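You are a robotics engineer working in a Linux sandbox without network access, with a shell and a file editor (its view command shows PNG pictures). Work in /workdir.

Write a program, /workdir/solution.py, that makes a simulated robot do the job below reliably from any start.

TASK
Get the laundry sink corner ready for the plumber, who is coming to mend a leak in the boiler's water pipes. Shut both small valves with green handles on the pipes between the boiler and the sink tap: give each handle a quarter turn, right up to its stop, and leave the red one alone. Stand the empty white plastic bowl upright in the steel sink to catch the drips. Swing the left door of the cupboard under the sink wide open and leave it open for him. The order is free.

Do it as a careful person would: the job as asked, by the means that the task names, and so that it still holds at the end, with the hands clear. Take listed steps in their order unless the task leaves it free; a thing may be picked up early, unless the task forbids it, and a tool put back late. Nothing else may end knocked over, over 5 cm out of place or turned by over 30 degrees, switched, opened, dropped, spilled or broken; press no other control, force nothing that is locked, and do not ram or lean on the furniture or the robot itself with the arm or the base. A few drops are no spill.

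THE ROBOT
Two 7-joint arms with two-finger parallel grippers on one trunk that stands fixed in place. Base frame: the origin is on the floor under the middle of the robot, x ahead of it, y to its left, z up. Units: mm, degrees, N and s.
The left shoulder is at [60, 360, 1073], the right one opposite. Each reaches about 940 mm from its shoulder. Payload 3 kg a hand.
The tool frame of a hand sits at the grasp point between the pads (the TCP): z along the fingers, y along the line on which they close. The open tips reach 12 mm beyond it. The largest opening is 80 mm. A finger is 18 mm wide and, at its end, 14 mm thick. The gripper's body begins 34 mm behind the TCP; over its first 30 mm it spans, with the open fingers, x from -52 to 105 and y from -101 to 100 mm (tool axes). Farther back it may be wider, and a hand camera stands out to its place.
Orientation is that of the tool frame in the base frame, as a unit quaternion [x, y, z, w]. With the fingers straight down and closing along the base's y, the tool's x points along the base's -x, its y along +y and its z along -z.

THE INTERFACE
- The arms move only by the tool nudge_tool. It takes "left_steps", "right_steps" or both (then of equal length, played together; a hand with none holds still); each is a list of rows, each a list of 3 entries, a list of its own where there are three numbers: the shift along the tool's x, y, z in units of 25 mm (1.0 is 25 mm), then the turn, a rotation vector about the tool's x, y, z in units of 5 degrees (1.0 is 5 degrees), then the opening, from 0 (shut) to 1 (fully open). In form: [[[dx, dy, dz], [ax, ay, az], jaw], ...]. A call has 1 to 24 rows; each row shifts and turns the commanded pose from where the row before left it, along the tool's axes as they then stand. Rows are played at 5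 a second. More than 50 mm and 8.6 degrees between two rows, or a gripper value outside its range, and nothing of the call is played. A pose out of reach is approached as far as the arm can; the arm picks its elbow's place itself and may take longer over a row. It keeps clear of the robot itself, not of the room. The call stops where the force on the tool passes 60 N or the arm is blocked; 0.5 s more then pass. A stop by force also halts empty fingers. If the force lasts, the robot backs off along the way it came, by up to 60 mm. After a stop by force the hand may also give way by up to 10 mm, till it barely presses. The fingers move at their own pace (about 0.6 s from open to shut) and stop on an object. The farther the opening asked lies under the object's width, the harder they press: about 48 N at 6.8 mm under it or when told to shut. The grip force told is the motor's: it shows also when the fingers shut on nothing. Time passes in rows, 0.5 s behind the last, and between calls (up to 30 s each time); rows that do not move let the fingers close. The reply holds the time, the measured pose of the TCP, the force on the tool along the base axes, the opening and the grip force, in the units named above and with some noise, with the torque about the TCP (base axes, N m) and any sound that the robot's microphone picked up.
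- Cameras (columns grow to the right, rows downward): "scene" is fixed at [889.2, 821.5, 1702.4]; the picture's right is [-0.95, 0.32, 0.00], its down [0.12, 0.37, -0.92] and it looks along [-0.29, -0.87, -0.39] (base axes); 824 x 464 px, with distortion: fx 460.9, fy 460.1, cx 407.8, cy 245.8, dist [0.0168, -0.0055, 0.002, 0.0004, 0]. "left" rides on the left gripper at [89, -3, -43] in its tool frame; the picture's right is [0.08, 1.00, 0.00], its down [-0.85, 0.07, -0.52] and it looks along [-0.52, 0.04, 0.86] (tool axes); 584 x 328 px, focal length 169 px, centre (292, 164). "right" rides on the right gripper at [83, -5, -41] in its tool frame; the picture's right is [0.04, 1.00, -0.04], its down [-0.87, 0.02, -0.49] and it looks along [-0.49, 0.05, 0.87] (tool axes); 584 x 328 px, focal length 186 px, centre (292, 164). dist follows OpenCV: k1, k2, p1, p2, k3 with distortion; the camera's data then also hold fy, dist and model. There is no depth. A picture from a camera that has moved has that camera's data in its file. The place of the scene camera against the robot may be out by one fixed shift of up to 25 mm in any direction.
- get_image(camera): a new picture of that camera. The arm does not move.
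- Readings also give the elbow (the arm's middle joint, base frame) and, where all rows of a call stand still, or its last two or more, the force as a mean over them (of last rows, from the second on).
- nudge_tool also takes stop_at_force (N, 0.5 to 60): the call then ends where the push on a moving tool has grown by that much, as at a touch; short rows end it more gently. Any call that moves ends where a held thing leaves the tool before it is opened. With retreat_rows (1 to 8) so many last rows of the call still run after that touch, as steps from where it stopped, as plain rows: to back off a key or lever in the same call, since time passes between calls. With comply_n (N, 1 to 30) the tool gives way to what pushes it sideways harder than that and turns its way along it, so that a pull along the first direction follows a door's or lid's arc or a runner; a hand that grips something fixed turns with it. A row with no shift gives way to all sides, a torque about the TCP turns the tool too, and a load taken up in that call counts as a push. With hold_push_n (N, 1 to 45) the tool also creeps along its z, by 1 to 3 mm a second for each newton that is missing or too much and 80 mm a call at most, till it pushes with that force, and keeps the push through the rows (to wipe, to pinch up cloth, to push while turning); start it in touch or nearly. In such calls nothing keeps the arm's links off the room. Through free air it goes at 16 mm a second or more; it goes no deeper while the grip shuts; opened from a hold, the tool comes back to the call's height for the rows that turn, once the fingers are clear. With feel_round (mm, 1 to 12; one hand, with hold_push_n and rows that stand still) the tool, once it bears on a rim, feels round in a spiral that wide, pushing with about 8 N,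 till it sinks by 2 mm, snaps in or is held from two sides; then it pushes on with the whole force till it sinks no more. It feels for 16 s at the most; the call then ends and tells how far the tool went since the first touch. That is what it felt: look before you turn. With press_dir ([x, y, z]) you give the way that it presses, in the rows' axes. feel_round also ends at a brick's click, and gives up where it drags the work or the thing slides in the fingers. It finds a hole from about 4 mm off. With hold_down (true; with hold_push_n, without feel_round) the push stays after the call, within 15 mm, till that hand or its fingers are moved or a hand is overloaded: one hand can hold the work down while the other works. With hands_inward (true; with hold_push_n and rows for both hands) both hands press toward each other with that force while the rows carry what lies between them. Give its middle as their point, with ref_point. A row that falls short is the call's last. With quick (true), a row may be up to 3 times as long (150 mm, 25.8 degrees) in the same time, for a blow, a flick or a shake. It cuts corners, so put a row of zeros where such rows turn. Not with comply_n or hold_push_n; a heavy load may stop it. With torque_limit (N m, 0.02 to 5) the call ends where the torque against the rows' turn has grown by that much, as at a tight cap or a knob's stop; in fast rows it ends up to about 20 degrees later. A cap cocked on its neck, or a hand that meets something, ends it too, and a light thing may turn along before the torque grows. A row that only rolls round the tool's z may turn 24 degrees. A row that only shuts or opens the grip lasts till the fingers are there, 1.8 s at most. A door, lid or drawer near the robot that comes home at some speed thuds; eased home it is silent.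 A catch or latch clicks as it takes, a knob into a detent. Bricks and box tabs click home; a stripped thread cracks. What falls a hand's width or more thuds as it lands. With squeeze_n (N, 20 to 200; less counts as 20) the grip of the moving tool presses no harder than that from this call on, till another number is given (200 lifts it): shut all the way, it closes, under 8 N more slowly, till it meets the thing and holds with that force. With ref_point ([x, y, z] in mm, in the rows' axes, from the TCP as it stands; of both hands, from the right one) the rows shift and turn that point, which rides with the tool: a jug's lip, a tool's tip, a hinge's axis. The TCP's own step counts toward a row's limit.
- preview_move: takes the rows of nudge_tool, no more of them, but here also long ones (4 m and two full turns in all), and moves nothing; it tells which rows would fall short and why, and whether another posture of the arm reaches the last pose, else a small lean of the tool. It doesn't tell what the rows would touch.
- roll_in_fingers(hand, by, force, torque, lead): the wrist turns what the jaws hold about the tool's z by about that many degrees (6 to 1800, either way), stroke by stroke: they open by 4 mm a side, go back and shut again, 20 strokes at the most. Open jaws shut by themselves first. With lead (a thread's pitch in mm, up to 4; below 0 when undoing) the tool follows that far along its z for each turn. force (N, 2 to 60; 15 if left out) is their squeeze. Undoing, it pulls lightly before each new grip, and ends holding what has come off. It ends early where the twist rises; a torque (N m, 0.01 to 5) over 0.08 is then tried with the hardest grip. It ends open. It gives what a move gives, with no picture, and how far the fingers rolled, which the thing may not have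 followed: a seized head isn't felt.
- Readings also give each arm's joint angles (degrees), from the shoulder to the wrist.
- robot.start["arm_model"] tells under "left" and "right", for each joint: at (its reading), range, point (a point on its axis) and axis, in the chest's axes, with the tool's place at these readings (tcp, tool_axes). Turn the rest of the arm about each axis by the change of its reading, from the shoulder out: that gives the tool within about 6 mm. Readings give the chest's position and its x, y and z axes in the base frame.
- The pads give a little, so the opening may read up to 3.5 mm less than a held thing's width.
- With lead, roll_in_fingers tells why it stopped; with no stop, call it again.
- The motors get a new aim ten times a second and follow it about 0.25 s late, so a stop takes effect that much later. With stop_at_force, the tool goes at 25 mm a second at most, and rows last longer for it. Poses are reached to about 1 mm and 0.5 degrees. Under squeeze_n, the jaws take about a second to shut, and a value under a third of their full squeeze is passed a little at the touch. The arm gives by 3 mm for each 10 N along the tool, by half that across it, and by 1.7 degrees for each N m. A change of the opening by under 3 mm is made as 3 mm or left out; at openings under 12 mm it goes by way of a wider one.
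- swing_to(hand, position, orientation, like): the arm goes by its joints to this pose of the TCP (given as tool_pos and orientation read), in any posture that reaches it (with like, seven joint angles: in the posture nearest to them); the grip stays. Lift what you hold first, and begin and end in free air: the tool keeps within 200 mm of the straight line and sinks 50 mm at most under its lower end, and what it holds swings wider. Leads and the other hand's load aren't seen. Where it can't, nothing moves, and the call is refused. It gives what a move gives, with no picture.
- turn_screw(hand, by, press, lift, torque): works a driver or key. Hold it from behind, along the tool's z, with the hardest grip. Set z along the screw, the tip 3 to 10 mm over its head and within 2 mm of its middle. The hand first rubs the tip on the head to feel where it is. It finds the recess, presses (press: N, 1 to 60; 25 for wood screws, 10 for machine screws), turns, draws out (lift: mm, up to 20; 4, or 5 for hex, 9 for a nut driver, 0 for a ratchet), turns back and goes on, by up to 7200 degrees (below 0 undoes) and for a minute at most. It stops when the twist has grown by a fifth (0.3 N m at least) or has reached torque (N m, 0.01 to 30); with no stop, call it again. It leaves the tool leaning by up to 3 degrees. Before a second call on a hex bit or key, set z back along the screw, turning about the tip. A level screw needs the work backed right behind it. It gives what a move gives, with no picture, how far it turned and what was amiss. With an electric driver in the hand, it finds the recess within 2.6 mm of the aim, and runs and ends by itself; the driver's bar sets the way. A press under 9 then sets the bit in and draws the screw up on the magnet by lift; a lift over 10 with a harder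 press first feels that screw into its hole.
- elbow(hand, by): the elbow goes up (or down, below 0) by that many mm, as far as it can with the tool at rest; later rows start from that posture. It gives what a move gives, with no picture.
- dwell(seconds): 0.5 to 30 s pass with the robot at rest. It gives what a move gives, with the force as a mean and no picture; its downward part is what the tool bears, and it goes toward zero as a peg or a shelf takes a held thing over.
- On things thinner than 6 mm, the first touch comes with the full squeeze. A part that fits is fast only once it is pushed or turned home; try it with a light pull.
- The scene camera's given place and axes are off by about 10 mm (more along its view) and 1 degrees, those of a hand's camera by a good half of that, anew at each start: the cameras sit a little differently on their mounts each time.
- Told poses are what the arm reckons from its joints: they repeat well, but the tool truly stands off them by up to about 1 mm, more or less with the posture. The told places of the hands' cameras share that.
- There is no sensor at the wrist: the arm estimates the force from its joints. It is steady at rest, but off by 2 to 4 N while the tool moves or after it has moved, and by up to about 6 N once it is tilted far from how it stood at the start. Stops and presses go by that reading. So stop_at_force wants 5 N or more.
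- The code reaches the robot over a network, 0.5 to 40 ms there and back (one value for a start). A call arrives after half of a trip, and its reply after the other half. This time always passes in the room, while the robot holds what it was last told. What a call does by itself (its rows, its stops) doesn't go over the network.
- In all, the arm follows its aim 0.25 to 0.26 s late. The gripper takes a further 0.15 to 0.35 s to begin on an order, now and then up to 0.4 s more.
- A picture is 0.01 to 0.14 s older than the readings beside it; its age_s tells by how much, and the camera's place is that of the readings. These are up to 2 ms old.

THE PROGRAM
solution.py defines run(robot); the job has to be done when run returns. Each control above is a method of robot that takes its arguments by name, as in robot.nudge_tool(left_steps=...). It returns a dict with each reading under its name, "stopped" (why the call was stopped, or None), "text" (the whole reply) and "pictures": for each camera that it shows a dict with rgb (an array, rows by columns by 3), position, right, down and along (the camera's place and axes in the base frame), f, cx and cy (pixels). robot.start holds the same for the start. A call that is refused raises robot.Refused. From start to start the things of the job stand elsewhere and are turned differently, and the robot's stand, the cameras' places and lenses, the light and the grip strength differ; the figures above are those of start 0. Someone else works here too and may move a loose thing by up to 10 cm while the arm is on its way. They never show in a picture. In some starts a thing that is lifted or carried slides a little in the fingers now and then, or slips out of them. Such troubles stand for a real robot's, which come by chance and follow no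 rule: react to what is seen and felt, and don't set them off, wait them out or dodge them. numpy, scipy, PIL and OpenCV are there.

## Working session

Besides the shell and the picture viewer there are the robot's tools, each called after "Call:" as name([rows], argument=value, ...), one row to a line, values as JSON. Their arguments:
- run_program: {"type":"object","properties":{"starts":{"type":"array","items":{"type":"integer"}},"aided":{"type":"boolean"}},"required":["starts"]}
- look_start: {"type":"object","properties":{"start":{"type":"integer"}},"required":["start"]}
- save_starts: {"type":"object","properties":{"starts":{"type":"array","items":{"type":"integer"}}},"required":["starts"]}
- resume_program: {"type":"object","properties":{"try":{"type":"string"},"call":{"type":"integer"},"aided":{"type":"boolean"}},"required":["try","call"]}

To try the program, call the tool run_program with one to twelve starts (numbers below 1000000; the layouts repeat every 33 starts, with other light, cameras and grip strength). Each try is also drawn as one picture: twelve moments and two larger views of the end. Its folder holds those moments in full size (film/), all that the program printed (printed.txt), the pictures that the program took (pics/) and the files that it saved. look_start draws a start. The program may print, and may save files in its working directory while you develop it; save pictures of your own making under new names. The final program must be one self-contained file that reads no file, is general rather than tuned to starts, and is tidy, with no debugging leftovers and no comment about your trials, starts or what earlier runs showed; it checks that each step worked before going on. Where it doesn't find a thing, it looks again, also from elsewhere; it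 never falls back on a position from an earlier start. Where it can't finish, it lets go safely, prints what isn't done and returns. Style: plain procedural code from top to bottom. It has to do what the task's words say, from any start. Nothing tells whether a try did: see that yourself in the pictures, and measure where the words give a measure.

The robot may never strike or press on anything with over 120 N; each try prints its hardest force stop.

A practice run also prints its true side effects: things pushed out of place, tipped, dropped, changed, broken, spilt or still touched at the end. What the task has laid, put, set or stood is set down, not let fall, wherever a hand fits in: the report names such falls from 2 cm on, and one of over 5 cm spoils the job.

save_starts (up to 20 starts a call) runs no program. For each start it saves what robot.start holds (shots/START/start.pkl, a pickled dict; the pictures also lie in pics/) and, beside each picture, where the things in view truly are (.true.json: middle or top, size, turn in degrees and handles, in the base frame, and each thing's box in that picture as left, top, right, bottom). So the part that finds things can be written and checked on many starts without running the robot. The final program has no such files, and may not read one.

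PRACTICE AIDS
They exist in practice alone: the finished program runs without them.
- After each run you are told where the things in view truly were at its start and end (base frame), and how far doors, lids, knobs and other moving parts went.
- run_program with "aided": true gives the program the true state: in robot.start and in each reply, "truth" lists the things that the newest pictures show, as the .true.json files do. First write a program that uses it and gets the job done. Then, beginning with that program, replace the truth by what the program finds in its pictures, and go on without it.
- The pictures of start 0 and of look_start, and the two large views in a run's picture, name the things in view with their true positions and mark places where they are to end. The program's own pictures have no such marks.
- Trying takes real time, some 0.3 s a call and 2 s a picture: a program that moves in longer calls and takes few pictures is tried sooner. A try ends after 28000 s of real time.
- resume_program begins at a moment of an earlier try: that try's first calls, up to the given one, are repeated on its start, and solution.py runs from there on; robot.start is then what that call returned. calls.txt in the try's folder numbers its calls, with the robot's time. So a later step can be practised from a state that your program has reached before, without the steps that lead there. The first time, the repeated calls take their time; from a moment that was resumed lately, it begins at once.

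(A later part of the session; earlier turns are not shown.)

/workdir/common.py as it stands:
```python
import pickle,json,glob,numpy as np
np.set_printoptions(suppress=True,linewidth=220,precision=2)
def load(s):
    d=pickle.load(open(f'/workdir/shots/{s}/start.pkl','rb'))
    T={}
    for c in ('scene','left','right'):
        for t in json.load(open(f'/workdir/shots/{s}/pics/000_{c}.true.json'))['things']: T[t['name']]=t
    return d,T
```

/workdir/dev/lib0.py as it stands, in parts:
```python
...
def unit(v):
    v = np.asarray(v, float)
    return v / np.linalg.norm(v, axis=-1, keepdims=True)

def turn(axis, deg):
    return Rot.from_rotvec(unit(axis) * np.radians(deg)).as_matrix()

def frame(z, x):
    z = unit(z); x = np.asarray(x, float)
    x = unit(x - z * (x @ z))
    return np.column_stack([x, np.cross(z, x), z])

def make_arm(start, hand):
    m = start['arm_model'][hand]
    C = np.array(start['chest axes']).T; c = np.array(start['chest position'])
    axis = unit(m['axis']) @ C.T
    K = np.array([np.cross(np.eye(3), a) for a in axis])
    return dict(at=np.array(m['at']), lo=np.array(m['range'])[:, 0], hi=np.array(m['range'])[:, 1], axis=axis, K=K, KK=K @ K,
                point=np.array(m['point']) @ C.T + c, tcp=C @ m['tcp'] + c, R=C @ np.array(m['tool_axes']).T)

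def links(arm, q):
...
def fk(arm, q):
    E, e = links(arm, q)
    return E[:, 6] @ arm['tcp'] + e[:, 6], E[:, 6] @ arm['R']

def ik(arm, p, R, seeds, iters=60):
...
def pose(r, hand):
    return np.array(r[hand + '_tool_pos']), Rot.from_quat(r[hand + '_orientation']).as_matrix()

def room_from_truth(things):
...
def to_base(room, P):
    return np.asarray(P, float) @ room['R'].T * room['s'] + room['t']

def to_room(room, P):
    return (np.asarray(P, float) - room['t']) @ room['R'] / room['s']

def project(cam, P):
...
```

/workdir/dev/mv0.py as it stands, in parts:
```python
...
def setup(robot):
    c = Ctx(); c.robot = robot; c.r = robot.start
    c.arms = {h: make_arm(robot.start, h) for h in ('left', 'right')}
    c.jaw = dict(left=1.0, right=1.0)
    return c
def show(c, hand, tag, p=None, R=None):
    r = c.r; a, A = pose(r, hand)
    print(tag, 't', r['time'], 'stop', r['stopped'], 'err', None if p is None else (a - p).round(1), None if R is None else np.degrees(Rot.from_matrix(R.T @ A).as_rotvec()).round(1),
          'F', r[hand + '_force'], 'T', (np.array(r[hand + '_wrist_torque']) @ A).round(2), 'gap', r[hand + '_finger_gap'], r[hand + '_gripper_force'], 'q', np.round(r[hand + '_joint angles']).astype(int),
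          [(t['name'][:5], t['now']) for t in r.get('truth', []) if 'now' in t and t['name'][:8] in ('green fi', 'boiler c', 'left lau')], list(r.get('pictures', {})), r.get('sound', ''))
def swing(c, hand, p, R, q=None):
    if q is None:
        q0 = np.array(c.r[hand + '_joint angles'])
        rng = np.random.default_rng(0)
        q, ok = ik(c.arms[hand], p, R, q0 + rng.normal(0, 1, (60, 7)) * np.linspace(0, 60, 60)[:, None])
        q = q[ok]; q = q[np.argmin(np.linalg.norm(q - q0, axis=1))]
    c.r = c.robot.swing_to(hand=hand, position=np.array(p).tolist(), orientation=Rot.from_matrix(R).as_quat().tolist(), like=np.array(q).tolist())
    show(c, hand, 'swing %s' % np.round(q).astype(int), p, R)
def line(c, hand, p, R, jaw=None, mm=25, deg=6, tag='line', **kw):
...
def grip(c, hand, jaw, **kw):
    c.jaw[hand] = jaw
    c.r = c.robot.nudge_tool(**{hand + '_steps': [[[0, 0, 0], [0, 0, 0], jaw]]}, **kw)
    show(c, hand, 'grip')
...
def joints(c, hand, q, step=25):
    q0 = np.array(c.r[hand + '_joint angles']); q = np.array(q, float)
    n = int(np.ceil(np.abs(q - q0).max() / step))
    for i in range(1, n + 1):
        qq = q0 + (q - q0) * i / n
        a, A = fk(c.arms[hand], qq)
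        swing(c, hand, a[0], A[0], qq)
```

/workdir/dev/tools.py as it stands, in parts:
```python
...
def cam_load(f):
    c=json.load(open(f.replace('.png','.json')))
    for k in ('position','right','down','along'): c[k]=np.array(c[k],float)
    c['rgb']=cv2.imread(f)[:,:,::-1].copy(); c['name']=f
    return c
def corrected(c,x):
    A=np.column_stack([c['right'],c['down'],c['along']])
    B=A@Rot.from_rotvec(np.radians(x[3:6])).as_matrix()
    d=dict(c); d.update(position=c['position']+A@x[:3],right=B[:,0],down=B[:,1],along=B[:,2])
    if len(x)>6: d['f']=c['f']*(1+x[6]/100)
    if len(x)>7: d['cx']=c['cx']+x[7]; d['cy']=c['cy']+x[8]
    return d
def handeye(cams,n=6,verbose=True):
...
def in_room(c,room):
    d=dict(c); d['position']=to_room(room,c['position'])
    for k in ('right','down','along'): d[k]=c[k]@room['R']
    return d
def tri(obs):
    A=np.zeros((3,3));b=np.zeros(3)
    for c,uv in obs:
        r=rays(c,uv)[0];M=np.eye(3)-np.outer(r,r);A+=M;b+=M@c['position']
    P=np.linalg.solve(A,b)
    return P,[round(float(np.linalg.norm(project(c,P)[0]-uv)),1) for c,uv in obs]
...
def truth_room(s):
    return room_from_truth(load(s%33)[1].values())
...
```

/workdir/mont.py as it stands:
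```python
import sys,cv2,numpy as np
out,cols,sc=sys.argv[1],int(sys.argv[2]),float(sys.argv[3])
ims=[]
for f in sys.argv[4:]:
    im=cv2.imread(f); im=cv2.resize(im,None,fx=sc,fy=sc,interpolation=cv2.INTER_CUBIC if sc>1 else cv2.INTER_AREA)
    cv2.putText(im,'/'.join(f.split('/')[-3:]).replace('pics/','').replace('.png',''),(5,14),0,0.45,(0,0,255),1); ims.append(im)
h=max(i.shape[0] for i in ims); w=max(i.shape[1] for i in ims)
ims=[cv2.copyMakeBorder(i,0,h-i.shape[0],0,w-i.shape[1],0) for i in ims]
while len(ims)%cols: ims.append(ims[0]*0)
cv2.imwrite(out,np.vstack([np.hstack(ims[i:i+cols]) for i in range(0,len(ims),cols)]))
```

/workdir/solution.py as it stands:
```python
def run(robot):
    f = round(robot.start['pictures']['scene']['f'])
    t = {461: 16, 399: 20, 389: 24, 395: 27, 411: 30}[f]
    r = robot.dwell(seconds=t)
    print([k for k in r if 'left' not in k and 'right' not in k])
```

Call:
run_program(starts=[0,1,2,3,4], aided=true)

```text
start 0: the program ran to its end; ended at 17 s after 1 calls; force stops 0; side effects: none; picture: runs/007_start0/film.png
truly, at the start (base frame, mm): green filling valve middle [579.0, -808.0, 1411.0], turned to 90.0 degrees (shut 0.0, open 90.0); boiler cold inlet valve middle [521.0, -843.0, 1448.0], turned to 90.0 degrees (shut 0.0, open 90.0); white plastic bowl middle [872.0, -87.0, 973.0], turned 85.0 degrees; sink top [494.0, -632.0, 769.0], turned 133.0 degrees; left laundry sink door middle [427.0, -344.0, 506.0], turned to 0.0 degrees (shut 0.0, open 105.0)
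truly, at the end (base frame, mm): green filling valve middle [579.0, -808.0, 1411.0], turned to 90.0 degrees (shut 0.0, open 90.0); boiler cold inlet valve middle [521.0, -843.0, 1448.0], turned to 90.0 degrees (shut 0.0, open 90.0); white plastic bowl middle [872.0, -87.0, 973.0], turned 85.0 degrees; sink top [494.0, -632.0, 769.0], turned 133.0 degrees; left laundry sink door middle [427.0, -344.0, 506.0], turned to 0.0 degrees (shut 0.0, open 105.0)
truly, parts that move: green filling valve turns from 0 (shut) to 90 (open) degrees: 90 at the start, 90 to 90 on the way, 90 at the end; boiler cold inlet valve turns from 0 (shut) to 90 (open) degrees: 90 at the start, 90 to 90 on the way, 90 at the end; left laundry sink door turns from 0 (shut) to 105 (open) degrees: 0 at the start, 0 to 0 on the way, 0 at the end
['stopped', 'text', 'time', 'chest position', 'chest axes', 'truth', 'pictures']

start 1: the program ran to its end; ended at 21 s after 1 calls; force stops 0; side effects: the machine was left at fault (overflow boiler); picture: runs/007_start1/film.png
truly, at the start (base frame, mm): green filling valve middle [614.0, -682.0, 1352.0], turned to 90.0 degrees (shut 0.0, open 90.0); boiler cold inlet valve middle [563.0, -723.0, 1387.0], turned to 90.0 degrees (shut 0.0, open 90.0); white plastic bowl middle [766.0, 80.0, 932.0], turned -38.0 degrees; sink top [510.0, -526.0, 735.0], turned 141.0 degrees; left laundry sink door middle [408.0, -261.0, 482.0], turned to 0.0 degrees (shut 0.0, open 105.0)
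truly, at the end (base frame, mm): green filling valve middle [614.0, -682.0, 1352.0], turned to 90.0 degrees (shut 0.0, open 90.0); boiler cold inlet valve middle [563.0, -723.0, 1387.0], turned to 90.0 degrees (shut 0.0, open 90.0); white plastic bowl middle [766.0, 80.0, 932.0], turned -38.0 degrees; sink top [510.0, -526.0, 735.0], turned 141.0 degrees; left laundry sink door middle [408.0, -261.0, 482.0], turned to 0.0 degrees (shut 0.0, open 105.0)
truly, parts that move: green filling valve turns from 0 (shut) to 90 (open) degrees: 90 at the start, 90 to 90 on the way, 90 at the end; boiler cold inlet valve turns from 0 (shut) to 90 (open) degrees: 90 at the start, 90 to 90 on the way, 90 at the end; left laundry sink door turns from 0 (shut) to 105 (open) degrees: 0 at the start, 0 to 0 on the way, 0 at the end
['stopped', 'text', 'time', 'chest position', 'chest axes', 'truth', 'pictures']

start 2: the program ran to its end; ended at 25 s after 1 calls; force stops 0; side effects: the machine was left at fault (overflow boiler); picture: runs/007_start2/film.png
truly, at the start (base frame, mm): green filling valve middle [642.0, -682.0, 1425.0], turned to 90.0 degrees (shut 0.0, open 90.0); boiler cold inlet valve middle [587.0, -722.0, 1462.0], turned to 90.0 degrees (shut 0.0, open 90.0); white plastic bowl middle [951.0, 142.0, 985.0], turned 24.0 degrees; sink top [544.0, -512.0, 778.0], turned 137.0 degrees; left laundry sink door middle [455.0, -227.0, 512.0], turned to 0.0 degrees (shut 0.0, open 105.0)
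truly, at the end (base frame, mm): green filling valve middle [642.0, -682.0, 1425.0], turned to 90.0 degrees (shut 0.0, open 90.0); boiler cold inlet valve middle [587.0, -722.0, 1462.0], turned to 90.0 degrees (shut 0.0, open 90.0); white plastic bowl middle [951.0, 142.0, 985.0], turned 24.0 degrees; sink top [544.0, -512.0, 778.0], turned 137.0 degrees; left laundry sink door middle [455.0, -227.0, 512.0], turned to 0.0 degrees (shut 0.0, open 105.0)
truly, parts that move: green filling valve turns from 0 (shut) to 90 (open) degrees: 90 at the start, 90 to 90 on the way, 90 at the end; boiler cold inlet valve turns from 0 (shut) to 90 (open) degrees: 90 at the start, 90 to 90 on the way, 90 at the end; left laundry sink door turns from 0 (shut) to 105 (open) degrees: 0 at the start, 0 to 0 on the way, 0 at the end
['stopped', 'text', 'time', 'chest position', 'chest axes', 'truth', 'pictures']

start 3: the program ran to its end; ended at 28 s after 1 calls; force stops 0; side effects: the machine was left at fault (overflow boiler); picture: runs/007_start3/film.png
truly, at the start (base frame, mm): green filling valve middle [625.0, -739.0, 1394.0], turned to 90.0 degrees (shut 0.0, open 90.0); boiler cold inlet valve middle [573.0, -780.0, 1431.0], turned to 90.0 degrees (shut 0.0, open 90.0); white plastic bowl middle [885.0, 98.0, 960.0], turned -46.0 degrees; sink top [519.0, -577.0, 757.0], turned 140.0 degrees; left laundry sink door middle [416.0, -301.0, 496.0], turned to 0.0 degrees (shut 0.0, open 105.0)
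truly, at the end (base frame, mm): green filling valve middle [625.0, -739.0, 1394.0], turned to 90.0 degrees (shut 0.0, open 90.0); boiler cold inlet valve middle [573.0, -780.0, 1431.0], turned to 90.0 degrees (shut 0.0, open 90.0); white plastic bowl middle [885.0, 98.0, 960.0], turned -46.0 degrees; sink top [519.0, -577.0, 757.0], turned 140.0 degrees; left laundry sink door middle [416.0, -301.0, 496.0], turned to 0.0 degrees (shut 0.0, open 105.0)
truly, parts that move: green filling valve turns from 0 (shut) to 90 (open) degrees: 90 at the start, 90 to 90 on the way, 90 at the end; boiler cold inlet valve turns from 0 (shut) to 90 (open) degrees: 90 at the start, 90 to 90 on the way, 90 at the end; left laundry sink door turns from 0 (shut) to 105 (open) degrees: 0 at the start, 0 to 0 on the way, 0 at the end
['stopped', 'text', 'time', 'chest position', 'chest axes', 'truth', 'pictures']

start 4: the program ran to its end; ended at 31 s after 1 calls; force stops 0; side effects: the machine was left at fault (overflow boiler); picture: runs/007_start4/film.png
truly, at the start (base frame, mm): green filling valve middle [619.0, -664.0, 1347.0], turned to 90.0 degrees (shut 0.0, open 90.0); boiler cold inlet valve middle [570.0, -705.0, 1382.0], turned to 90.0 degrees (shut 0.0, open 90.0); white plastic bowl middle [848.0, 103.0, 928.0], turned -157.0 degrees; sink top [513.0, -510.0, 730.0], turned 142.0 degrees; left laundry sink door middle [406.0, -246.0, 477.0], turned to 0.0 degrees (shut 0.0, open 105.0)
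truly, at the end (base frame, mm): green filling valve middle [619.0, -664.0, 1347.0], turned to 90.0 degrees (shut 0.0, open 90.0); boiler cold inlet valve middle [570.0, -705.0, 1382.0], turned to 90.0 degrees (shut 0.0, open 90.0); white plastic bowl middle [848.0, 103.0, 928.0], turned -157.0 degrees; sink top [513.0, -510.0, 730.0], turned 142.0 degrees; left laundry sink door middle [406.0, -246.0, 477.0], turned to 0.0 degrees (shut 0.0, open 105.0)
truly, parts that move: green filling valve turns from 0 (shut) to 90 (open) degrees: 90 at the start, 90 to 90 on the way, 90 at the end; boiler cold inlet valve turns from 0 (shut) to 90 (open) degrees: 90 at the start, 90 to 90 on the way, 90 at the end; left laundry sink door turns from 0 (shut) to 105 (open) degrees: 0 at the start, 0 to 0 on the way, 0 at the end
['stopped', 'text', 'time', 'chest position', 'chest axes', 'truth', 'pictures']
```

```bash
cd /workdir; python3 - <<'E'
import re
s=open('dev/mv0.py').read()
a=s.index("def show"); b=s.index("def swing(")
s=s[:a]+'''def show(c, hand, tag, p=None, R=None):
    r = c.r; a, A = pose(r, hand)
    print(tag, 't', r['time'], (r['stopped'] or '')[:70], '' if p is None else (a - p).round(1), '' if R is None else np.degrees(Rot.from_matrix(R.T @ A).as_rotvec()).round(1),
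          'F', r[hand + '_force'], 'Tz', (np.array(r[hand + '_wrist_torque']) @ A).round(2)[2], 'gap', r[hand + '_finger_gap'], 'q', np.round(r[hand + '_joint angles']).astype(int),
          [t['now'] for t in r.get('truth', []) if t['name'][:10] in ('green fill', 'boiler col', 'left laund')])
'''+s[b:]
open('dev/mv0.py','w').write(s)
E
cat > dev/ex2.py <<'E'
def run(robot):
    c = setup(robot); room = room_from_truth(robot.start['truth']); h = 'right'
    f = round(robot.start['pictures']['scene']['f'])
    if f == 399:
        P, ax, x, like = [176.06, -53.31, 1348.93], [0.8, -0.6, 0], [0, 0, 1], [0, -6, -17, 111, -100, 61, -73]
    else:
        P, ax, x, like = [161.68, -118.09, 1384.35], [1, 0, 0], [0, 0, -1], [0, 20, 5, 70, 0, 8, 0]
    p = to_base(room, P); R = room['R'] @ frame(ax, x)
    q, ok = ik(c.arms[h], p - 120 * R[:, 2], R, like)
    try:
        swing(c, h, p - 120 * R[:, 2], R, q[0])
    except robot.Refused as e:
        print(e)
        joints(c, h, q[0], 50)
    robot.get_image(camera='right')
    line(c, h, p - 40 * R[:, 2], R, jaw=0.35, mm=40)
    robot.get_image(camera='right')
    line(c, h, p - 2 * R[:, 2], R, mm=13)
    robot.get_image(camera='right')
    robot.get_image(camera='scene')
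    grip(c, h, 0)
    robot.dwell(seconds=14.0 - c.r['time'])
    line(c, h, pose(c.r, h)[0], pose(c.r, h)[1] @ turn([0, 0, 1], 86), deg=22)
    line(c, h, p - 2 * R[:, 2], R @ turn([0, 0, 1], 105), deg=3, torque_limit=0.4)
    grip(c, h, 0.3)
    a, A = pose(c.r, h)
    line(c, h, a - 90 * R[:, 2], A)
    robot.get_image(camera='right')
    robot.dwell(seconds=30); robot.dwell(seconds=30)
E
cat dev/lib0.py dev/mv0.py dev/ex2.py > solution.py
```

```text
(no output)
```

Call:
run_program(starts=[1,5], aided=true)

```text
start 1: the program ran to its end; ended at 82 s after 16 calls; force stops 0; side effects: none; picture: runs/008_start1/film.png
truly, at the start (base frame, mm): green filling valve middle [614.0, -682.0, 1352.0], turned to 90.0 degrees (shut 0.0, open 90.0); boiler cold inlet valve middle [563.0, -723.0, 1387.0], turned to 90.0 degrees (shut 0.0, open 90.0); white plastic bowl middle [766.0, 80.0, 932.0], turned -38.0 degrees; sink top [510.0, -526.0, 735.0], turned 141.0 degrees; left laundry sink door middle [408.0, -261.0, 482.0], turned to 0.0 degrees (shut 0.0, open 105.0)
truly, at the end (base frame, mm): green filling valve middle [614.0, -682.0, 1352.0], turned to 0.0 degrees (shut 0.0, open 90.0); boiler cold inlet valve middle [563.0, -723.0, 1387.0], turned to 90.0 degrees (shut 0.0, open 90.0); white plastic bowl middle [766.0, 80.0, 932.0], turned -38.0 degrees; sink top [510.0, -526.0, 735.0], turned 141.0 degrees; left laundry sink door middle [408.0, -261.0, 482.0], turned to 0.0 degrees (shut 0.0, open 105.0); heating flow valve middle [693.0, -720.0, 1409.0], turned to 90.0 degrees (shut 0.0, open 90.0); swan neck spout middle [626.0, -726.0, 1179.0], turned to 0.0 degrees (shut -40.0, open 40.0); checked dish cloth middle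 [666.0, -770.0, 1192.0], its own corners [[710.0, -789.0, 1113.0], [648.0, -738.0, 1114.0], [629.0, -755.0, 1149.0], [683.0, -815.0, 1146.0]], 22% lying open; wall soap dispenser lid middle [886.0, -561.0, 1226.0], turned to -0.0 degrees (shut 0.0, open 70.0); boiler cord middle [374.0, -830.0, 1306.0]; rubber glove middle [554.0, -805.0, 1113.0], turned -129.0 degrees; hot tap middle [706.0, -692.0, 1035.0], turned to 0.0 degrees (shut 0.0, open 80.0); soap dispenser button middle [844.0, -527.0, 1096.0], slid to -0.0 (shut 0.0, open 10.0); cold tap middle [609.0, -811.0, 1035.0], turned to 0.0 degrees (shut 0.0, open 80.0); soap dispenser pump middle [875.0, -487.0, 1030.0], slid to -0.0 (shut 0.0, open 13.0); bleach cap middle [916.0, -293.0, 1279.0], turned -156.0 degrees
truly, parts that move: green filling valve turns from 0 (shut) to 90 (open) degrees: 90 at the start, -0 to 90 on the way, 0 at the end; boiler cold inlet valve turns from 0 (shut) to 90 (open) degrees: 90 at the start, 90 to 90 on the way, 90 at the end; left laundry sink door turns from 0 (shut) to 105 (open) degrees: 0 at the start, 0 to 0 on the way, 0 at the end; heating flow valve turns from 0 (shut) to 90 (open) degrees: 90 at the start, 90 to 90 on the way, 90 at the end; swan neck spout turns from -40 (shut) to 40 (open) degrees: 0 at the start, 0 to 0 on the way, 0 at the end; wall soap dispenser lid turns from 0 (shut) to 70 (open) degrees: -0 at the start, -0 to -0 on the way, -0 at the end; hot tap turns from 0 (shut) to 80 (open) degrees: 0 at the start, 0 to 0 on the way, 0 at the end; soap dispenser button slides from 0 (shut) to 10 (open) mm: -0 at the start, -0 to -0 on the way, -0 at the end
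swing [  7 -15  -9 120 -96  76 -74] t 3.0  [-0.2  0.3 -0.4] [-0.1  0.   0. ] F [1.7, 3.1, -3.0] Tz 0.18 gap 80.0 q [  4 -14  -6 120 -96  75 -74] [90.0, 90.0, 0.0]
line t 4.7  [ 0.5 -0.2 -0. ] [0.1 0.  0. ] F [2.4, 2.7, -5.3] Tz 0.22 gap 28.2 q [ -1  -9 -12 114 -99  65 -73] [90.0, 90.0, 0.0]
line t 5.8  [ 0.1 -0.2  0.4] [0.1 0.  0. ] F [1.6, 4.1, -3.7] Tz 0.25 gap 28.2 q [  -3   -6  -14  110 -100   60  -73] [90.0, 90.0, 0.0]
grip t 6.9    F [0.9, 4.1, -3.7] Tz 0.33 gap 13.3 q [  -3   -6  -14  110 -100   60  -73] [90.0, 90.0, 0.0]
line t 15.8  [-0.2 -0.1 -0.5] [ 0.2  0.1 -0.7] F [0.4, 4.5, -3.5] Tz -0.39 gap 13.3 q [  -3   -6  -14  111 -100   61   12] [4.8, 90.0, 0.0]
line t 18.3 stopped in row 7 (right hand): the torque grew by the amount asked; th [-0.  -0.3 -0.1] [ 0.1 -0.3 -3.6] F [2.5, 3.5, -4.5] Tz -0.27 gap 13.0 q [  -3   -6  -14  111 -100   60   29] [-0.0, 90.0, 0.0]
grip t 19.4    F [2.5, 3.5, -4.8] Tz 0.07 gap 23.9 q [  -3   -6  -14  111 -100   60   29] [0.0, 90.0, 0.0]
line t 20.7  [-0.3 -0.1  0. ] [-0.  -0.1 -0.1] F [2.6, 4.0, -6.2] Tz 0.13 gap 23.9 q [  1 -13  -8 119 -97  71  28] [0.0, 90.0, 0.0]

start 5: the program ran to its end; ended at 83 s after 16 calls; force stops 0; side effects: none; picture: runs/008_start5/film.png
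truly, at the start (base frame, mm): green filling valve middle [907.0, -194.0, 1363.0], turned to 90.0 degrees (shut 0.0, open 90.0); boiler cold inlet valve middle [889.0, -256.0, 1399.0], turned to 90.0 degrees (shut 0.0, open 90.0); white plastic bowl middle [618.0, 450.0, 942.0], turned -116.0 degrees; sink top [731.0, -125.0, 744.0], turned 176.0 degrees; left laundry sink door middle [494.0, 34.0, 489.0], turned to 0.0 degrees (shut 0.0, open 105.0)
truly, at the end (base frame, mm): green filling valve middle [907.0, -194.0, 1363.0], turned to 90.0 degrees (shut 0.0, open 90.0); boiler cold inlet valve middle [889.0, -256.0, 1399.0], turned to -0.0 degrees (shut 0.0, open 90.0); white plastic bowl middle [618.0, 450.0, 942.0], turned -116.0 degrees; sink top [731.0, -125.0, 744.0], turned 176.0 degrees; left laundry sink door middle [494.0, 34.0, 489.0], turned to 0.0 degrees (shut 0.0, open 105.0); heating flow valve middle [994.0, -179.0, 1421.0], turned to 90.0 degrees (shut 0.0, open 90.0); boiler cord middle [795.0, -453.0, 1317.0]; swan neck spout middle [942.0, -222.0, 1190.0], turned to 0.0 degrees (shut -40.0, open 40.0); checked dish cloth middle [1000.0, -235.0, 1203.0], its own corners [[1048.0, -226.0, 1123.0], [967.0, -219.0, 1124.0], [962.0, -245.0, 1160.0], [1040.0, -263.0, 1157.0]], 22% lying open; rubber glove middle [929.0, -329.0, 1123.0], turned -94.0 degrees; boiler plug middle [735.0, -603.0, 1276.0], turned 176.0 degrees; relay power adapter middle [735.0, -603.0, 1220.0], turned 176.0 degrees; cold tap middle [977.0, -302.0, 1045.0], turned to 0.0 degrees (shut 0.0, open 80.0); hot tap middle [988.0, -148.0, 1045.0], turned to 0.0 degrees (shut 0.0, open 80.0); wall soap dispenser lid middle [1061.0, 63.0, 1238.0], turned to -0.0 degrees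 (shut 0.0, open 70.0); boiler control flap middle [755.0, -190.0, 1836.0], turned to 0.0 degrees (shut 0.0, open 150.0)
truly, parts that move: green filling valve turns from 0 (shut) to 90 (open) degrees: 90 at the start, 90 to 90 on the way, 90 at the end; boiler cold inlet valve turns from 0 (shut) to 90 (open) degrees: 90 at the start, -0 to 90 on the way, -0 at the end; left laundry sink door turns from 0 (shut) to 105 (open) degrees: 0 at the start, 0 to 0 on the way, 0 at the end; heating flow valve turns from 0 (shut) to 90 (open) degrees: 90 at the start, 90 to 90 on the way, 90 at the end; swan neck spout turns from -40 (shut) to 40 (open) degrees: 0 at the start, 0 to 0 on the way, 0 at the end; cold tap turns from 0 (shut) to 80 (open) degrees: 0 at the start, 0 to 0 on the way, 0 at the end; hot tap turns from 0 (shut) to 80 (open) degrees: 0 at the start, 0 to 0 on the way, 0 at the end; boiler control flap turns from 0 (shut) to 150 (open) degrees: 0 at the start, 0 to 0 on the way, 0 at the end
swing [ 80  26 -83 105   4 -17  22] t 3.6  [ 0.4 -0.3  0.2] [0.1 0.  0. ] F [-1.5, -1.3, -2.2] Tz -0.38 gap 80.1 q [  -6    4   12   90 -114   11  113] [90.0, 90.0, 0.0]
line t 5.0  [-0.8  0.3  0.1] [ 0.1 -0.1  0.1] F [-2.3, -2.2, -1.2] Tz -0.34 gap 27.6 q [  -5   20   12   72 -103   11   99] [90.0, 90.0, 0.0]
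line t 6.2  [ 0.5 -0.2 -0.3] [-0.4  0.2  0.2] F [-3.0, -2.8, -0.6] Tz -0.56 gap 27.6 q [ -6  30  14  60 -92  10  85] [90.0, 90.0, 0.0]
grip t 7.3    F [-2.2, -3.7, 0.0] Tz -0.62 gap 13.2 q [ -6  30  14  60 -93  10  86] [90.0, 90.0, 0.0]
line t 18.1  [-0.2  0.1  0.7] [-0.2 -0.1 -0.5] F [-0.3, -2.3, 2.2] Tz -0.59 gap 13.2 q [ 40  39 -47  69  28  -7  85] [90.0, 4.7, 0.0]
line t 20.2 stopped in row 7 (right hand): the torque grew by the amount asked; th [-0.1  0.5  0.4] [-0.1  0.4 -2.8] F [-2.8, -2.2, -0.4] Tz -0.67 gap 13.2 q [ 40  40 -47  67  36  -6  94] [90.0, -0.0, 0.0]
grip t 21.1    F [-1.3, -1.6, -0.7] Tz -0.52 gap 24.3 q [ 40  40 -47  67  36  -6  95] [90.0, -0.0, 0.0]
line t 22.4  [ 0.2 -0.4  0.1] [-0.1 -0.1  0. ] F [-1.1, -0.9, 0.0] Tz -0.42 gap 24.3 q [ 62  23 -57  94  38 -17  85] [90.0, -0.0, 0.0]
```

```bash
cd /workdir; cat > /tmp/t.py <<'E'
import sys; sys.path[:0]=['/workdir/dev']
from tools import *
def chk(s,a,b,tag):
    d,T=load(s); arm=make_arm(d,'right'); room=truth_room(s)
    Q=np.linspace(a,b,30); p,R=fk(arm,Q); u=unit(p[-1]-p[0]); dev=np.linalg.norm(np.cross(p-p[0],u),axis=1).max()
    E,e=links(arm,Q); el=E[:,3]@arm['point'][3]+e[:,3]; w=E[:,5]@arm['point'][5]+e[:,5]
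    print(tag,'dev %.0f sink %.0f'%(dev,min(p[0,2],p[-1,2])-p[:,2].min()),'elbow',el[-1].round(),to_room(room,el[-1]).round(),'wrist',to_room(room,w[-1]).round(),to_room(room,w[15]).round(),'tcp',to_room(room,p[-1]).round())
chk(0,[-4,-35,-1,86,-13,109,20],[-9,-53,-8,122,-30,71,32],'rej')
chk(0,[-4,-35,-1,86,-13,109,20],[73,-73,-18,116,-81,124,61],'took')
chk(0,[66,-54,-41,112,-99,104,74],[78,-51,-64,110,-136,104,84],'rej')
chk(0,[66,-54,-41,112,-99,104,74],[19,-10,-36,106,-99,68,99],'took')
chk(5,[36,-8,6,56,1,132,43],[80,26,-83,105,4,-17,22],'rej')
chk(5,[36,-8,6,56,1,132,43],[-6,4,12,90,-114,11,113],'took')
chk(5,[6.3, 3.9, -0.6, 90.6, -114.5, 11.0, 115.0],[81,26.6,-85.5,105.3,0.6,-17.4,116],'rej')
chk(5,[6.3, 3.9, -0.6, 90.6, -114.5, 11.0, 115.0],[74.9, 30.5, -75.0, 79.4, 131.5, -7.4, -12.4],'took')
chk(5,[74.9, 30.5, -75.0, 79.4, 131.5, -7.4, -12.4],[84.6,84.6,-111.2,97.3,80.7,20.2,90.8],'rej')
chk(5,[71.1, 49.9, -77.7, 56.3, 160.8, -32.4, -24.1],[111.8,76.2,-124.5,116.4,72.8,50.5,-13],'rej')
chk(5,[71.1, 49.9, -77.7, 56.3, 160.8, -32.4, -24.1],[28.6, -19.9, 0.9, 118.1, -55.6, 36.7, 66.6],'took')
E
python3 /tmp/t.py
cat > dev/ex3.py <<'E'
def run(robot):
    c = setup(robot); room = room_from_truth(robot.start['truth'])
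    T = {t['name']: t for t in robot.start['truth']}
    b = to_room(room, T['white plastic bowl']['centre']); print(b)
    def go(h, P, z, x, pics, how=line):
        try:
            how(c, h, to_base(room, P), room['R'] @ frame(z, x))
        except Exception as e:
            print('fail', e)
        for k in pics:
            robot.get_image(camera=k)
    go('left', [-300, 400, 1300], [0, 0, -1], [-1, 0, 0], ['left', 'right', 'scene'])
    go('left', [b[0], b[1], 1180], [0, 0, -1], [-1, 0, 0], ['left', 'scene'])
    go('left', [b[0] - 110, b[1], 1050], [0.3, 0, -1], [0, -1, 0], ['left', 'scene'])
    go('left', [b[0] - 95, b[1], 1000], [0.3, 0, -1], [0, -1, 0], ['left'])
    go('left', [b[0] - 150, b[1], 1100], [0.3, 0, -1], [-1, 0, 0], ['left'])
    go('left', [b[0] - 170, b[1], 960], [0.7, 0, -1], [-1, 0, 0], ['left'])
    go('left', [b[0] - 190, b[1] - 150, 960], [0.7, 0, -1], [-1, 0, 0], ['left'])
    go('left', [-380, 200, 900], [0.5, 0, -1], [-1, 0, 0], ['left', 'right'])
    go('left', [-350, 100, 780], [0.5, 0, -1], [-1, 0, 0], ['left', 'right', 'scene'])
    go('left', [-350, -30, 780], [0.5, 0, -1], [-1, 0, 0], ['left', 'right'])
    go('left', [-400, 60, 780], [0, -0.5, -1], [0, 1, 0], ['left', 'right', 'scene'])
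    go('left', [-400, 150, 1100], [0, 0, -1], [0, 1, 0], ['left', 'right', 'scene'])
    go('left', [-400, 150, 1100], [0, 0, -1], [1, 0.2, 0], ['left', 'right', 'scene'])
E
cat dev/lib0.py dev/mv0.py dev/ex3.py > solution.py
```

```text
rej dev 11 sink 0 elbow [-142. -339. 1328.] [-619. -255. 1270.] wrist [-343. -101. 1472.] [-355.  -74. 1546.] tcp [-151.  -59. 1386.]
took dev 75 sink 0 elbow [   3. -634. 1240.] [-318. -345. 1186.] wrist [-315. -127. 1491.] [-395. -127. 1568.] tcp [-146.  -54. 1379.]
rej dev 5 sink 0 elbow [  87. -593. 1300.] [-292. -260. 1243.] wrist [-101.   49. 1337.] [-146.   25. 1390.] tcp [ 107.   -3. 1346.]
took dev 48 sink 0 elbow [  86. -402. 1396.] [-426. -136. 1334.] wrist [-102.   52. 1362.] [-189.   37. 1430.] tcp [ 106.    2. 1349.]
rej dev 141 sink 62 elbow [ 166. -229. 1353.] [-551. -143. 1339.] wrist [-163. -148. 1300.] [-204.  -44. 1450.] tcp [  43. -115. 1378.]
took dev 142 sink 0 elbow [ 164. -354. 1383.] [-544. -266. 1368.] wrist [-165. -199. 1424.] [-286.  -89. 1574.] tcp [  41. -119. 1391.]
rej dev 97 sink 114 elbow [ 164. -227. 1353.] [-553. -141. 1339.] wrist [-165. -157. 1306.] [-126. -183. 1298.] tcp [  40. -119. 1384.]
took dev 65 sink 2 elbow [ 184. -208. 1335.] [-535. -121. 1321.] wrist [-165.  -33. 1403.] [-117. -144. 1364.] tcp [  40. -118. 1385.]
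rej dev 29 sink 1 elbow [ 166.  -57. 1132.] [-564.   27. 1120.] wrist [-201.   39. 1263.] [-155.   -1. 1298.] tcp [   0.   -0. 1350.]
rej dev 89 sink 0 elbow [  13.  -60. 1194.] [-714.   13. 1181.] wrist [-371.   20. 1366.] [-237.   94. 1330.] tcp [-150.   -0. 1350.]
took dev 128 sink 2 elbow [  33. -373. 1398.] [-672. -295. 1384.] wrist [-349.  -80. 1410.] [-153.  -82. 1369.] tcp [-149.   -0. 1350.]
```

Call:
run_program(starts=[5], aided=true)

```text
start 5: the program ran to its end; ended at 31 s after 40 calls; force stops 0; side effects: the machine was left at fault (overflow boiler); picture: runs/009_start5/film.png
truly, at the start (base frame, mm): green filling valve middle [907.0, -194.0, 1363.0], turned to 90.0 degrees (shut 0.0, open 90.0); boiler cold inlet valve middle [889.0, -256.0, 1399.0], turned to 90.0 degrees (shut 0.0, open 90.0); white plastic bowl middle [618.0, 450.0, 942.0], turned -116.0 degrees; sink top [731.0, -125.0, 744.0], turned 176.0 degrees; left laundry sink door middle [494.0, 34.0, 489.0], turned to 0.0 degrees (shut 0.0, open 105.0)
truly, at the end (base frame, mm): green filling valve middle [907.0, -194.0, 1363.0], turned to 90.0 degrees (shut 0.0, open 90.0); boiler cold inlet valve middle [889.0, -256.0, 1399.0], turned to 90.0 degrees (shut 0.0, open 90.0); white plastic bowl middle [618.0, 450.0, 942.0], turned -116.0 degrees; sink top [731.0, -125.0, 744.0], turned 176.0 degrees; left laundry sink door middle [494.0, 34.0, 489.0], turned to 0.0 degrees (shut 0.0, open 105.0); washing machine program dial middle [446.0, 397.0, 793.0], turned to 0.0 degrees (shut 0.0, open 315.0)
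truly, parts that move: green filling valve turns from 0 (shut) to 90 (open) degrees: 90 at the start, 90 to 90 on the way, 90 at the end; boiler cold inlet valve turns from 0 (shut) to 90 (open) degrees: 90 at the start, 90 to 90 on the way, 90 at the end; left laundry sink door turns from 0 (shut) to 105 (open) degrees: 0 at the start, 0 to 0 on the way, 0 at the end; washing machine program dial turns from 0 (shut) to 315 (open) degrees: 0 at the start, 0 to 0 on the way, 0 at the end; detergent drawer slides from 0 (shut) to 196 (open) mm: 0 at the start, 0 to 0 on the way, 0 at the end; spin speed button slides from 0 (shut) to 3 (open) mm: -0 at the start, -0 to -0 on the way, -0 at the end; washing machine start button slides from 0 (shut) to 3 (open) mm: -0 at the start, -0 to -0 on the way, -0 at the end; right laundry sink door turns from 0 (shut) to 105 (open) degrees: 0 at the start, 0 to 0 on the way, 0 at the end
[-153.01737173  560.91443565  931.33790357]
line t 3.0  [-0.1 -0.3 -0. ] [ 0.2 -0.  -0.2] F [0.3, -0.3, 1.1] Tz 0.03 gap 80.1 q [ 23 -25 -10 108  -4  97   9] [90.0, 90.0, 0.0]
line t 5.7  [0.4 0.9 1.2] [-0.3  0.   0.3] F [0.8, -0.5, 0.5] Tz 0.04 gap 80.1 q [ 16   0 -25 100   0  80 -14] [90.0, 90.0, 0.0]
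line t 9.5  [ 0.8 -0.6 -1.4] [ 0.2 -0.3 -0. ] F [1.1, 0.1, 0.8] Tz -0.02 gap 80.1 q [  4 -23 -17 148  -3  37  75] [90.0, 90.0, 0.0]
line t 10.6  [-0.7 -0.3  0.4] [-0.3  0.4 -0.2] F [0.1, 0.1, 2.1] Tz -0.1 gap 80.1 q [  5 -15 -18 149   1  29  72] [90.0, 90.0, 0.0]
line t 14.4  [0.3 0.1 0.1] [-0.2 -0.1  0.6] F [0.2, -0.3, 1.5] Tz 0.16 gap 80.1 q [ 18 -38 -31 149 -19  50  -4] [90.0, 90.0, 0.0]
line t 16.1  [-0.4 -0.5 -0.3] [-0.1  0.  -0.3] F [1.1, -0.4, 0.9] Tz 0.03 gap 80.1 q [ 16 -25 -45 172 -26  -4  -8] [90.0, 90.0, 0.0]
line t 18.0  [-0.3 -0.2  1. ] [-0.3  0.  -0.1] F [1.1, 0.4, 0.5] Tz -0.1 gap 80.1 q [  3 -28 -13 174 -73  -2  58] [90.0, 90.0, 0.0]
line t 20.4  [-1.  -0.1  0.7] [ 0.3  0.1 -0.1] F [1.0, 0.0, 0.4] Tz -0.04 gap 80.1 q [ 14 -12  22 163 -62  10  92] [90.0, 90.0, 0.0]
line t 23.4  [ 0.8  0.5 -0.7] [-0.   0.1 -0. ] F [0.8, -0.1, 0.5] Tz -0.05 gap 80.1 q [-81 -35 131 146 -31  -8  86] [90.0, 90.0, 0.0]
line t 25.2  [-1.  -0.2  0.1] [-0.   0.1 -0. ] F [0.8, 1.5, 0.8] Tz 0.0 gap 80.1 q [-86 -38 146 127 -22   9  85] [90.0, 90.0, 0.0]
line t 28.9  [0.3 1.3 0.2] [-0.5 -0.2  0.6] F [0.6, -2.1, -1.3] Tz 0.09 gap 80.1 q [-123  -34  159  134  -81  -33   32] [90.0, 90.0, 0.0]
line t 30.5  [  -4.1  -59.9 -218.3] [ -0.2 -18.1  -0.2] F [-0.6, -0.4, 0.5] Tz -0.06 gap 80.1 q [-124  -20  163  123 -141  -33   95] [90.0, 90.0, 0.0]
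line t 31.3  [  -5.   -59.5 -216.9] [-12.7 -14.6 -77.2] F [-0.6, -0.1, 0.3] Tz 0.01 gap 80.1 q [-123  -20  163  123 -142  -33   95] [90.0, 90.0, 0.0]
```

```bash
cd /workdir; P=runs/009_start5/pics; ls $P | grep png | tr '\n' ' '; python3 mont.py pics/a.png 3 1 $(ls $P/*_left.png | sed -n 2,13p)
```

```text
000_left.png 000_right.png 000_scene.png 002_left.png 003_right.png 004_scene.png 006_left.png 007_scene.png 009_left.png 010_scene.png 012_left.png 014_left.png 017_left.png 019_left.png 021_left.png 022_right.png 025_left.png 026_right.png 027_scene.png 029_left.png 030_right.png 033_left.png 034_right.png 035_scene.png 037_left.png 038_right.png 039_scene.png 041_left.png 042_right.png 043_scene.png 
```

View /workdir/pics/a.png

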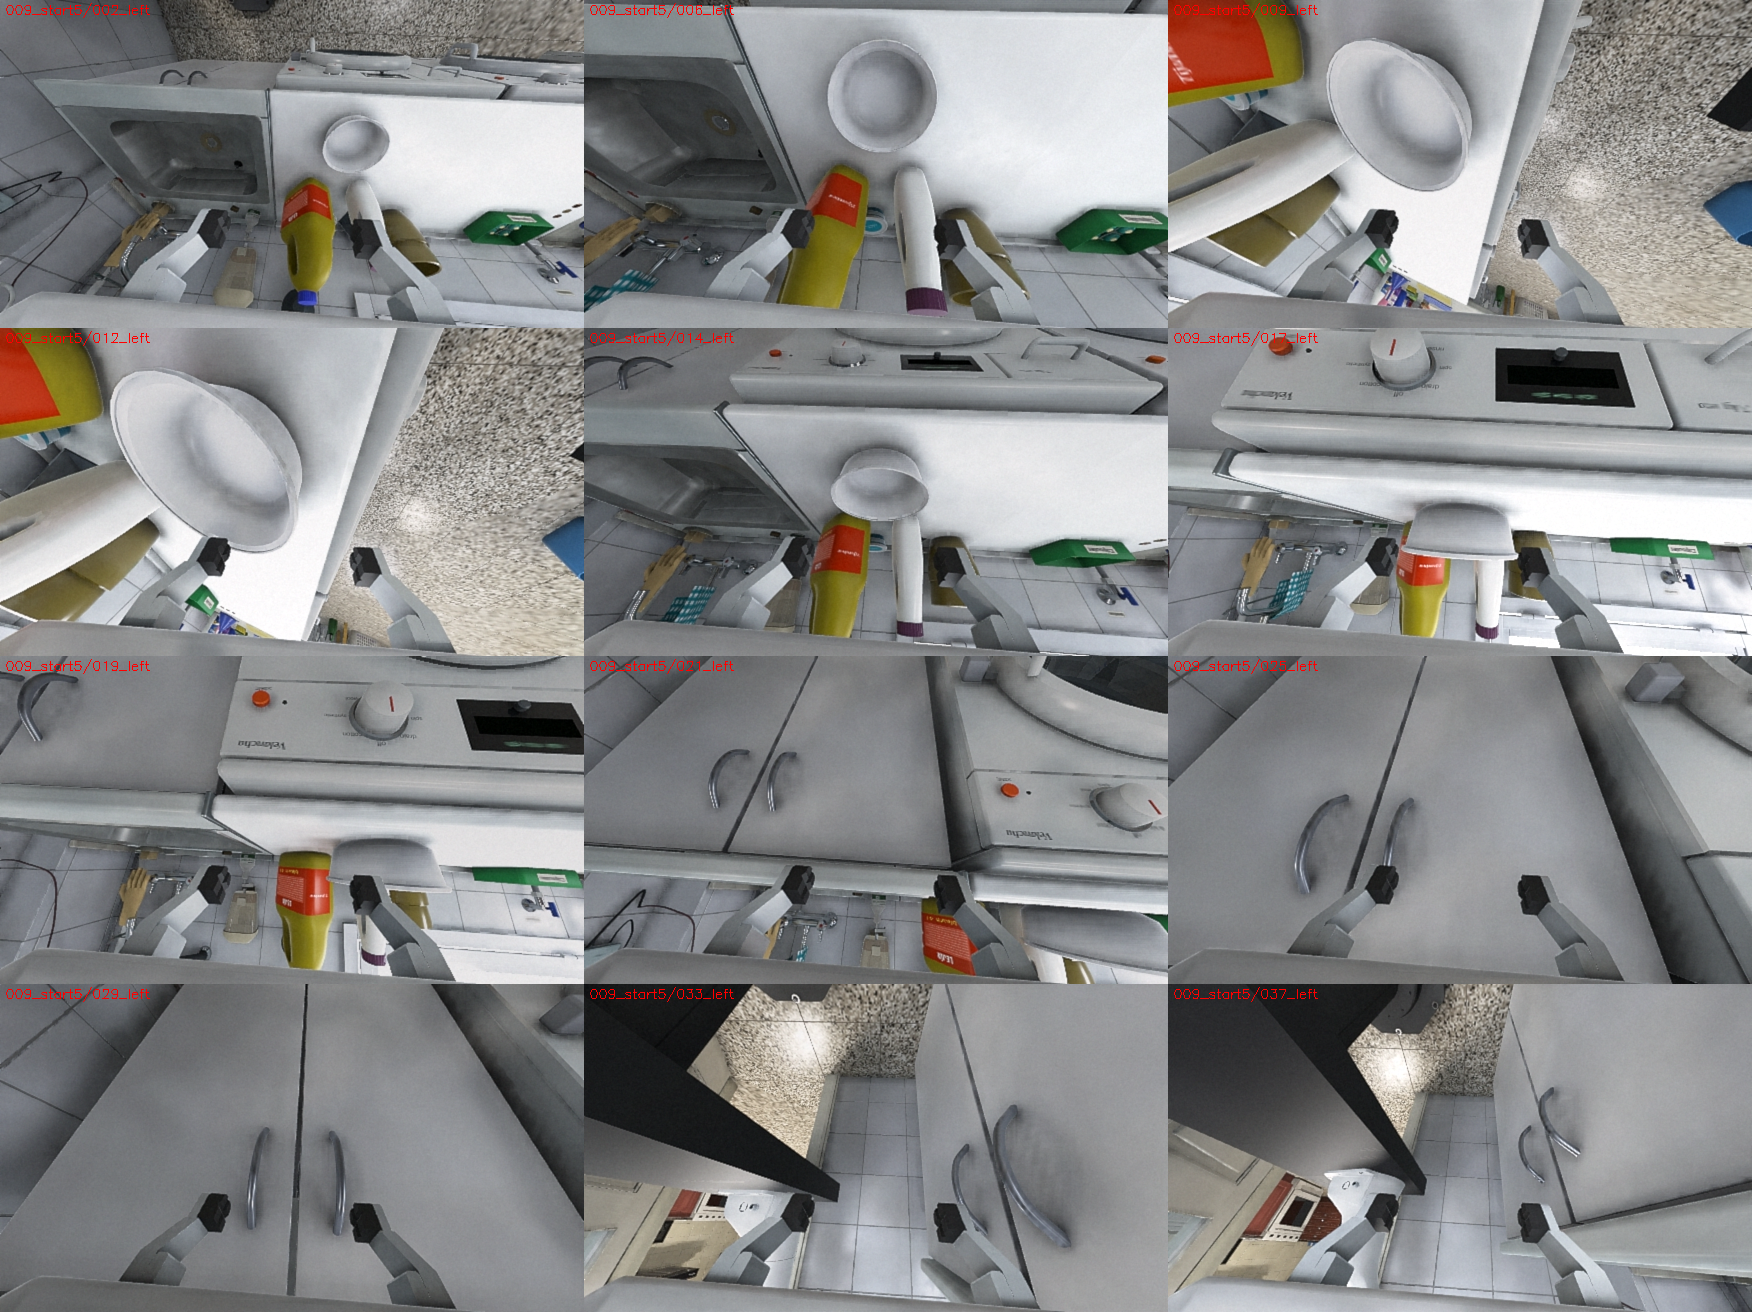

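```bash
cd /workdir; cat >> dev/tools.py <<'E'
def ortho(c,origin,du,dv,nu,nv):
    u,v=np.meshgrid(np.arange(nu),np.arange(nv))
    P=np.array(origin)+u[...,None]*np.array(du)+v[...,None]*np.array(dv)
    uv,z=project(c,P); uv[z<=0]=-9
    return cv2.remap(c['rgb'][:,:,::-1].copy(),uv[...,0].astype('f4'),uv[...,1].astype('f4'),cv2.INTER_CUBIC)
def ticks(im,u0,du,v0,dv,step=50):
    for val in range(-1500,2500,step):
        u=int(round((val-u0)/du)); v=int(round((val-v0)/dv))
        if 0<=u<im.shape[1]: cv2.putText(im,str(val),(u-12,10),0,0.35,(0,0,255),1)
        if 0<=v<im.shape[0]: cv2.putText(im,str(val),(0,v+4),0,0.35,(0,0,255),1)
        for val2 in range(-1500,2500,step):
            v=int(round((val2-v0)/dv))
            if 0<=u<im.shape[1] and 0<=v<im.shape[0]: cv2.circle(im,(u,v),1,(0,0,255),-1)
    return im
E
cat > /tmp/t.py <<'E'
import sys; sys.path[:0]=['/workdir/dev']
from tools import *
cams=[cam_load(f) for f in sorted(glob.glob('runs/009_start5/pics/*_left.png'))]
cams[0]['rgb']=load(5)[0]['pictures']['left']['rgb']
x=handeye(cams)
room=truth_room(5)
L={int(c['name'][-12:-9]):in_room(corrected(c,x),room) for c in cams}
pickle.dump(L,open('/tmp/L9.pkl','wb'))
C=pickle.load(open('/tmp/C3.pkl','rb'))
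ks=[2,6,9,12,14,17,19,21,25,29,33,37]
off={k:((i%3)*584,(i//3)*328) for i,k in enumerate(ks)}
def T(n,D): 
    P,e=tri([(L[k],np.array(v,float)-off[k]) for k,v in D.items()]); print(n,P.round(),e, 'base',to_base(room,P).round())
T('L handle low',{21:(793,756),25:(1411,800),29:(331,1134),33:(1015,1108),37:(1555,1090)})
T('L handle up',{21:(772,810),29:(338,1234),33:(1067,1243),37:(1578,1154)})
T('R handle low',{21:(746,753),25:(1346,798),29:(267,1130),33:(967,1147),37:(1530,1127)})
T('R handle up',{21:(715,807),25:(1305,892),29:(251,1229),37:(1541,1181)})
T('gap top',{21:(725,851),37:(1574,1222)})
T('red button',{14:(775,353),17:(1280,346),19:(261,699),21:(1009,790),2:(291,69)})
T('wm top corner',{14:(729,378),17:(1214,420),19:(221,762),21:(972,832)})
T('worktop corner',{14:(722,412),17:(1222,472),19:(212,815),2:(271,90)})
T('plate corner',{33:(838,1200),37:(1424,1193)})
T('plate corner lo',{33:(838,1185),37:(1424,1178)})
T('bowl rim near',{17:(1460,557),19:(388,883)})
off={2:(0,0),7:(876,0),10:(0,492),15:(876,492),17:(0,984),37:(876,984),5:(876,984)}
def T(n,D): 
    P,e=tri([(C[k],(np.array(v,float)-off[k]+.5)/1.5-.5) for k,v in D.items()]); print(n,P.round(),e)
T('board fr',{2:(254,117),7:(1140,58),37:(1263,1150),5:(1051,1047)})
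T('board br',{2:(268,157),7:(1147,119),37:(1266,1175),5:(1062,1103)})
T('board bl',{2:(631,156),7:(1712,107),37:(1549,1172),5:(1597,1095)})
T('drain',{2:(454,219),7:(1387,242),37:(1387,1217),5:(1330,1225)})
T('plug',{2:(487,255),7:(1432,294),37:(1413,1246),5:(1377,1278)})
T('red dot',{2:(342,312),37:(1295,1295),5:(1153,1362),10:(364,629)})
T('red dot2',{2:(316,287),37:(1278,1272),5:(1116,1313),10:(319,596),7:(1185,329)})
T('plug box',{10:(168,786),15:(912,655),17:(272,1141)})
T('white box',{10:(190,860),15:(990,737),17:(298,1229)})
T('white box2',{10:(65,882),17:(213,1233)})
T('boiler br',{15:(1381,858),17:(640,1353)})
T('boiler fr',{15:(1408,975),17:(682,1450)})
ims=[ticks(ortho(c,[-350,-450,895],[0,1,0],[1,0,0],870,750),-450,1,-350,1) for c in (C[2],C[7],C[37],L[2])]
cv2.imwrite('pics/a.png',np.vstack([np.hstack(ims[:2]),np.hstack(ims[2:])]))
E
python3 /tmp/t.py
```

```text
handeye [-10.5   11.16  -2.13   0.49  -0.29   0.3 ] 991 0.30820174964969016 0.27151315555680816
L handle low [-251.   14.  667.] [2.8, 1.1, 2.5, 5.1, 2.7] base [480. -93. 676.]
L handle up [-256.   14.  795.] [3.2, 2.7, 1.7, 4.0] base [474. -92. 805.]
R handle low [-259.  -76.  673.] [3.6, 2.8, 2.5, 3.4, 2.4] base [ 465. -183.  681.]
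R handle up [-260.  -77.  795.] [4.3, 4.7, 4.2, 4.5] base [ 464. -184.  805.]
gap top [-288.    7.  873.] [0.0, 0.1] base [442. -98. 883.]
red button [-308.  359.  775.] [0.7, 2.1, 1.3, 1.0, 0.7] base [447. 258. 785.]
wm top corner [-292.  308.  844.] [1.6, 12.9, 9.2, 10.5] base [460. 206. 854.]
worktop corner [-274.  314.  904.] [3.2, 3.6, 2.7, 0.9] base [478. 210. 914.]
plate corner [-539. -396.  727.] [0.3, 0.3] base [ 160. -484.  736.]
plate corner lo [-538. -355.  685.] [0.8, 0.7] base [ 164. -443.  693.]
bowl rim near [-177.  553.  974.] [2.8, 2.7] base [594. 443. 985.]
board fr [-270. -354.  896.] [1.8, 0.6, 1.6, 0.7]
board br [-206. -358.  895.] [0.9, 1.3, 0.2, 0.9]
board bl [-202.  311.  892.] [1.3, 2.3, 1.6, 0.4]
drain [ -0.   1. 733.] [0.5, 0.2, 0.5, 0.5]
plug [116. 105. 744.] [0.3, 0.6, 0.1, 0.1]
red dot [ 213. -315.  899.] [0.1, 0.3, 0.4, 0.4]
red dot2 [ 114. -363.  898.] [1.1, 0.4, 0.7, 1.3, 2.0]
plug box [  30. -460. 1266.] [0.5, 0.7, 0.9]
white box [ 104. -488. 1372.] [0.9, 0.8, 0.2]
white box2 [   8. -517. 1367.] [0.1, 0.1]
boiler br [ 296.  172. 1669.] [0.6, 0.6]
boiler fr [ 199.  201. 1825.] [9.3, 10.5]
```

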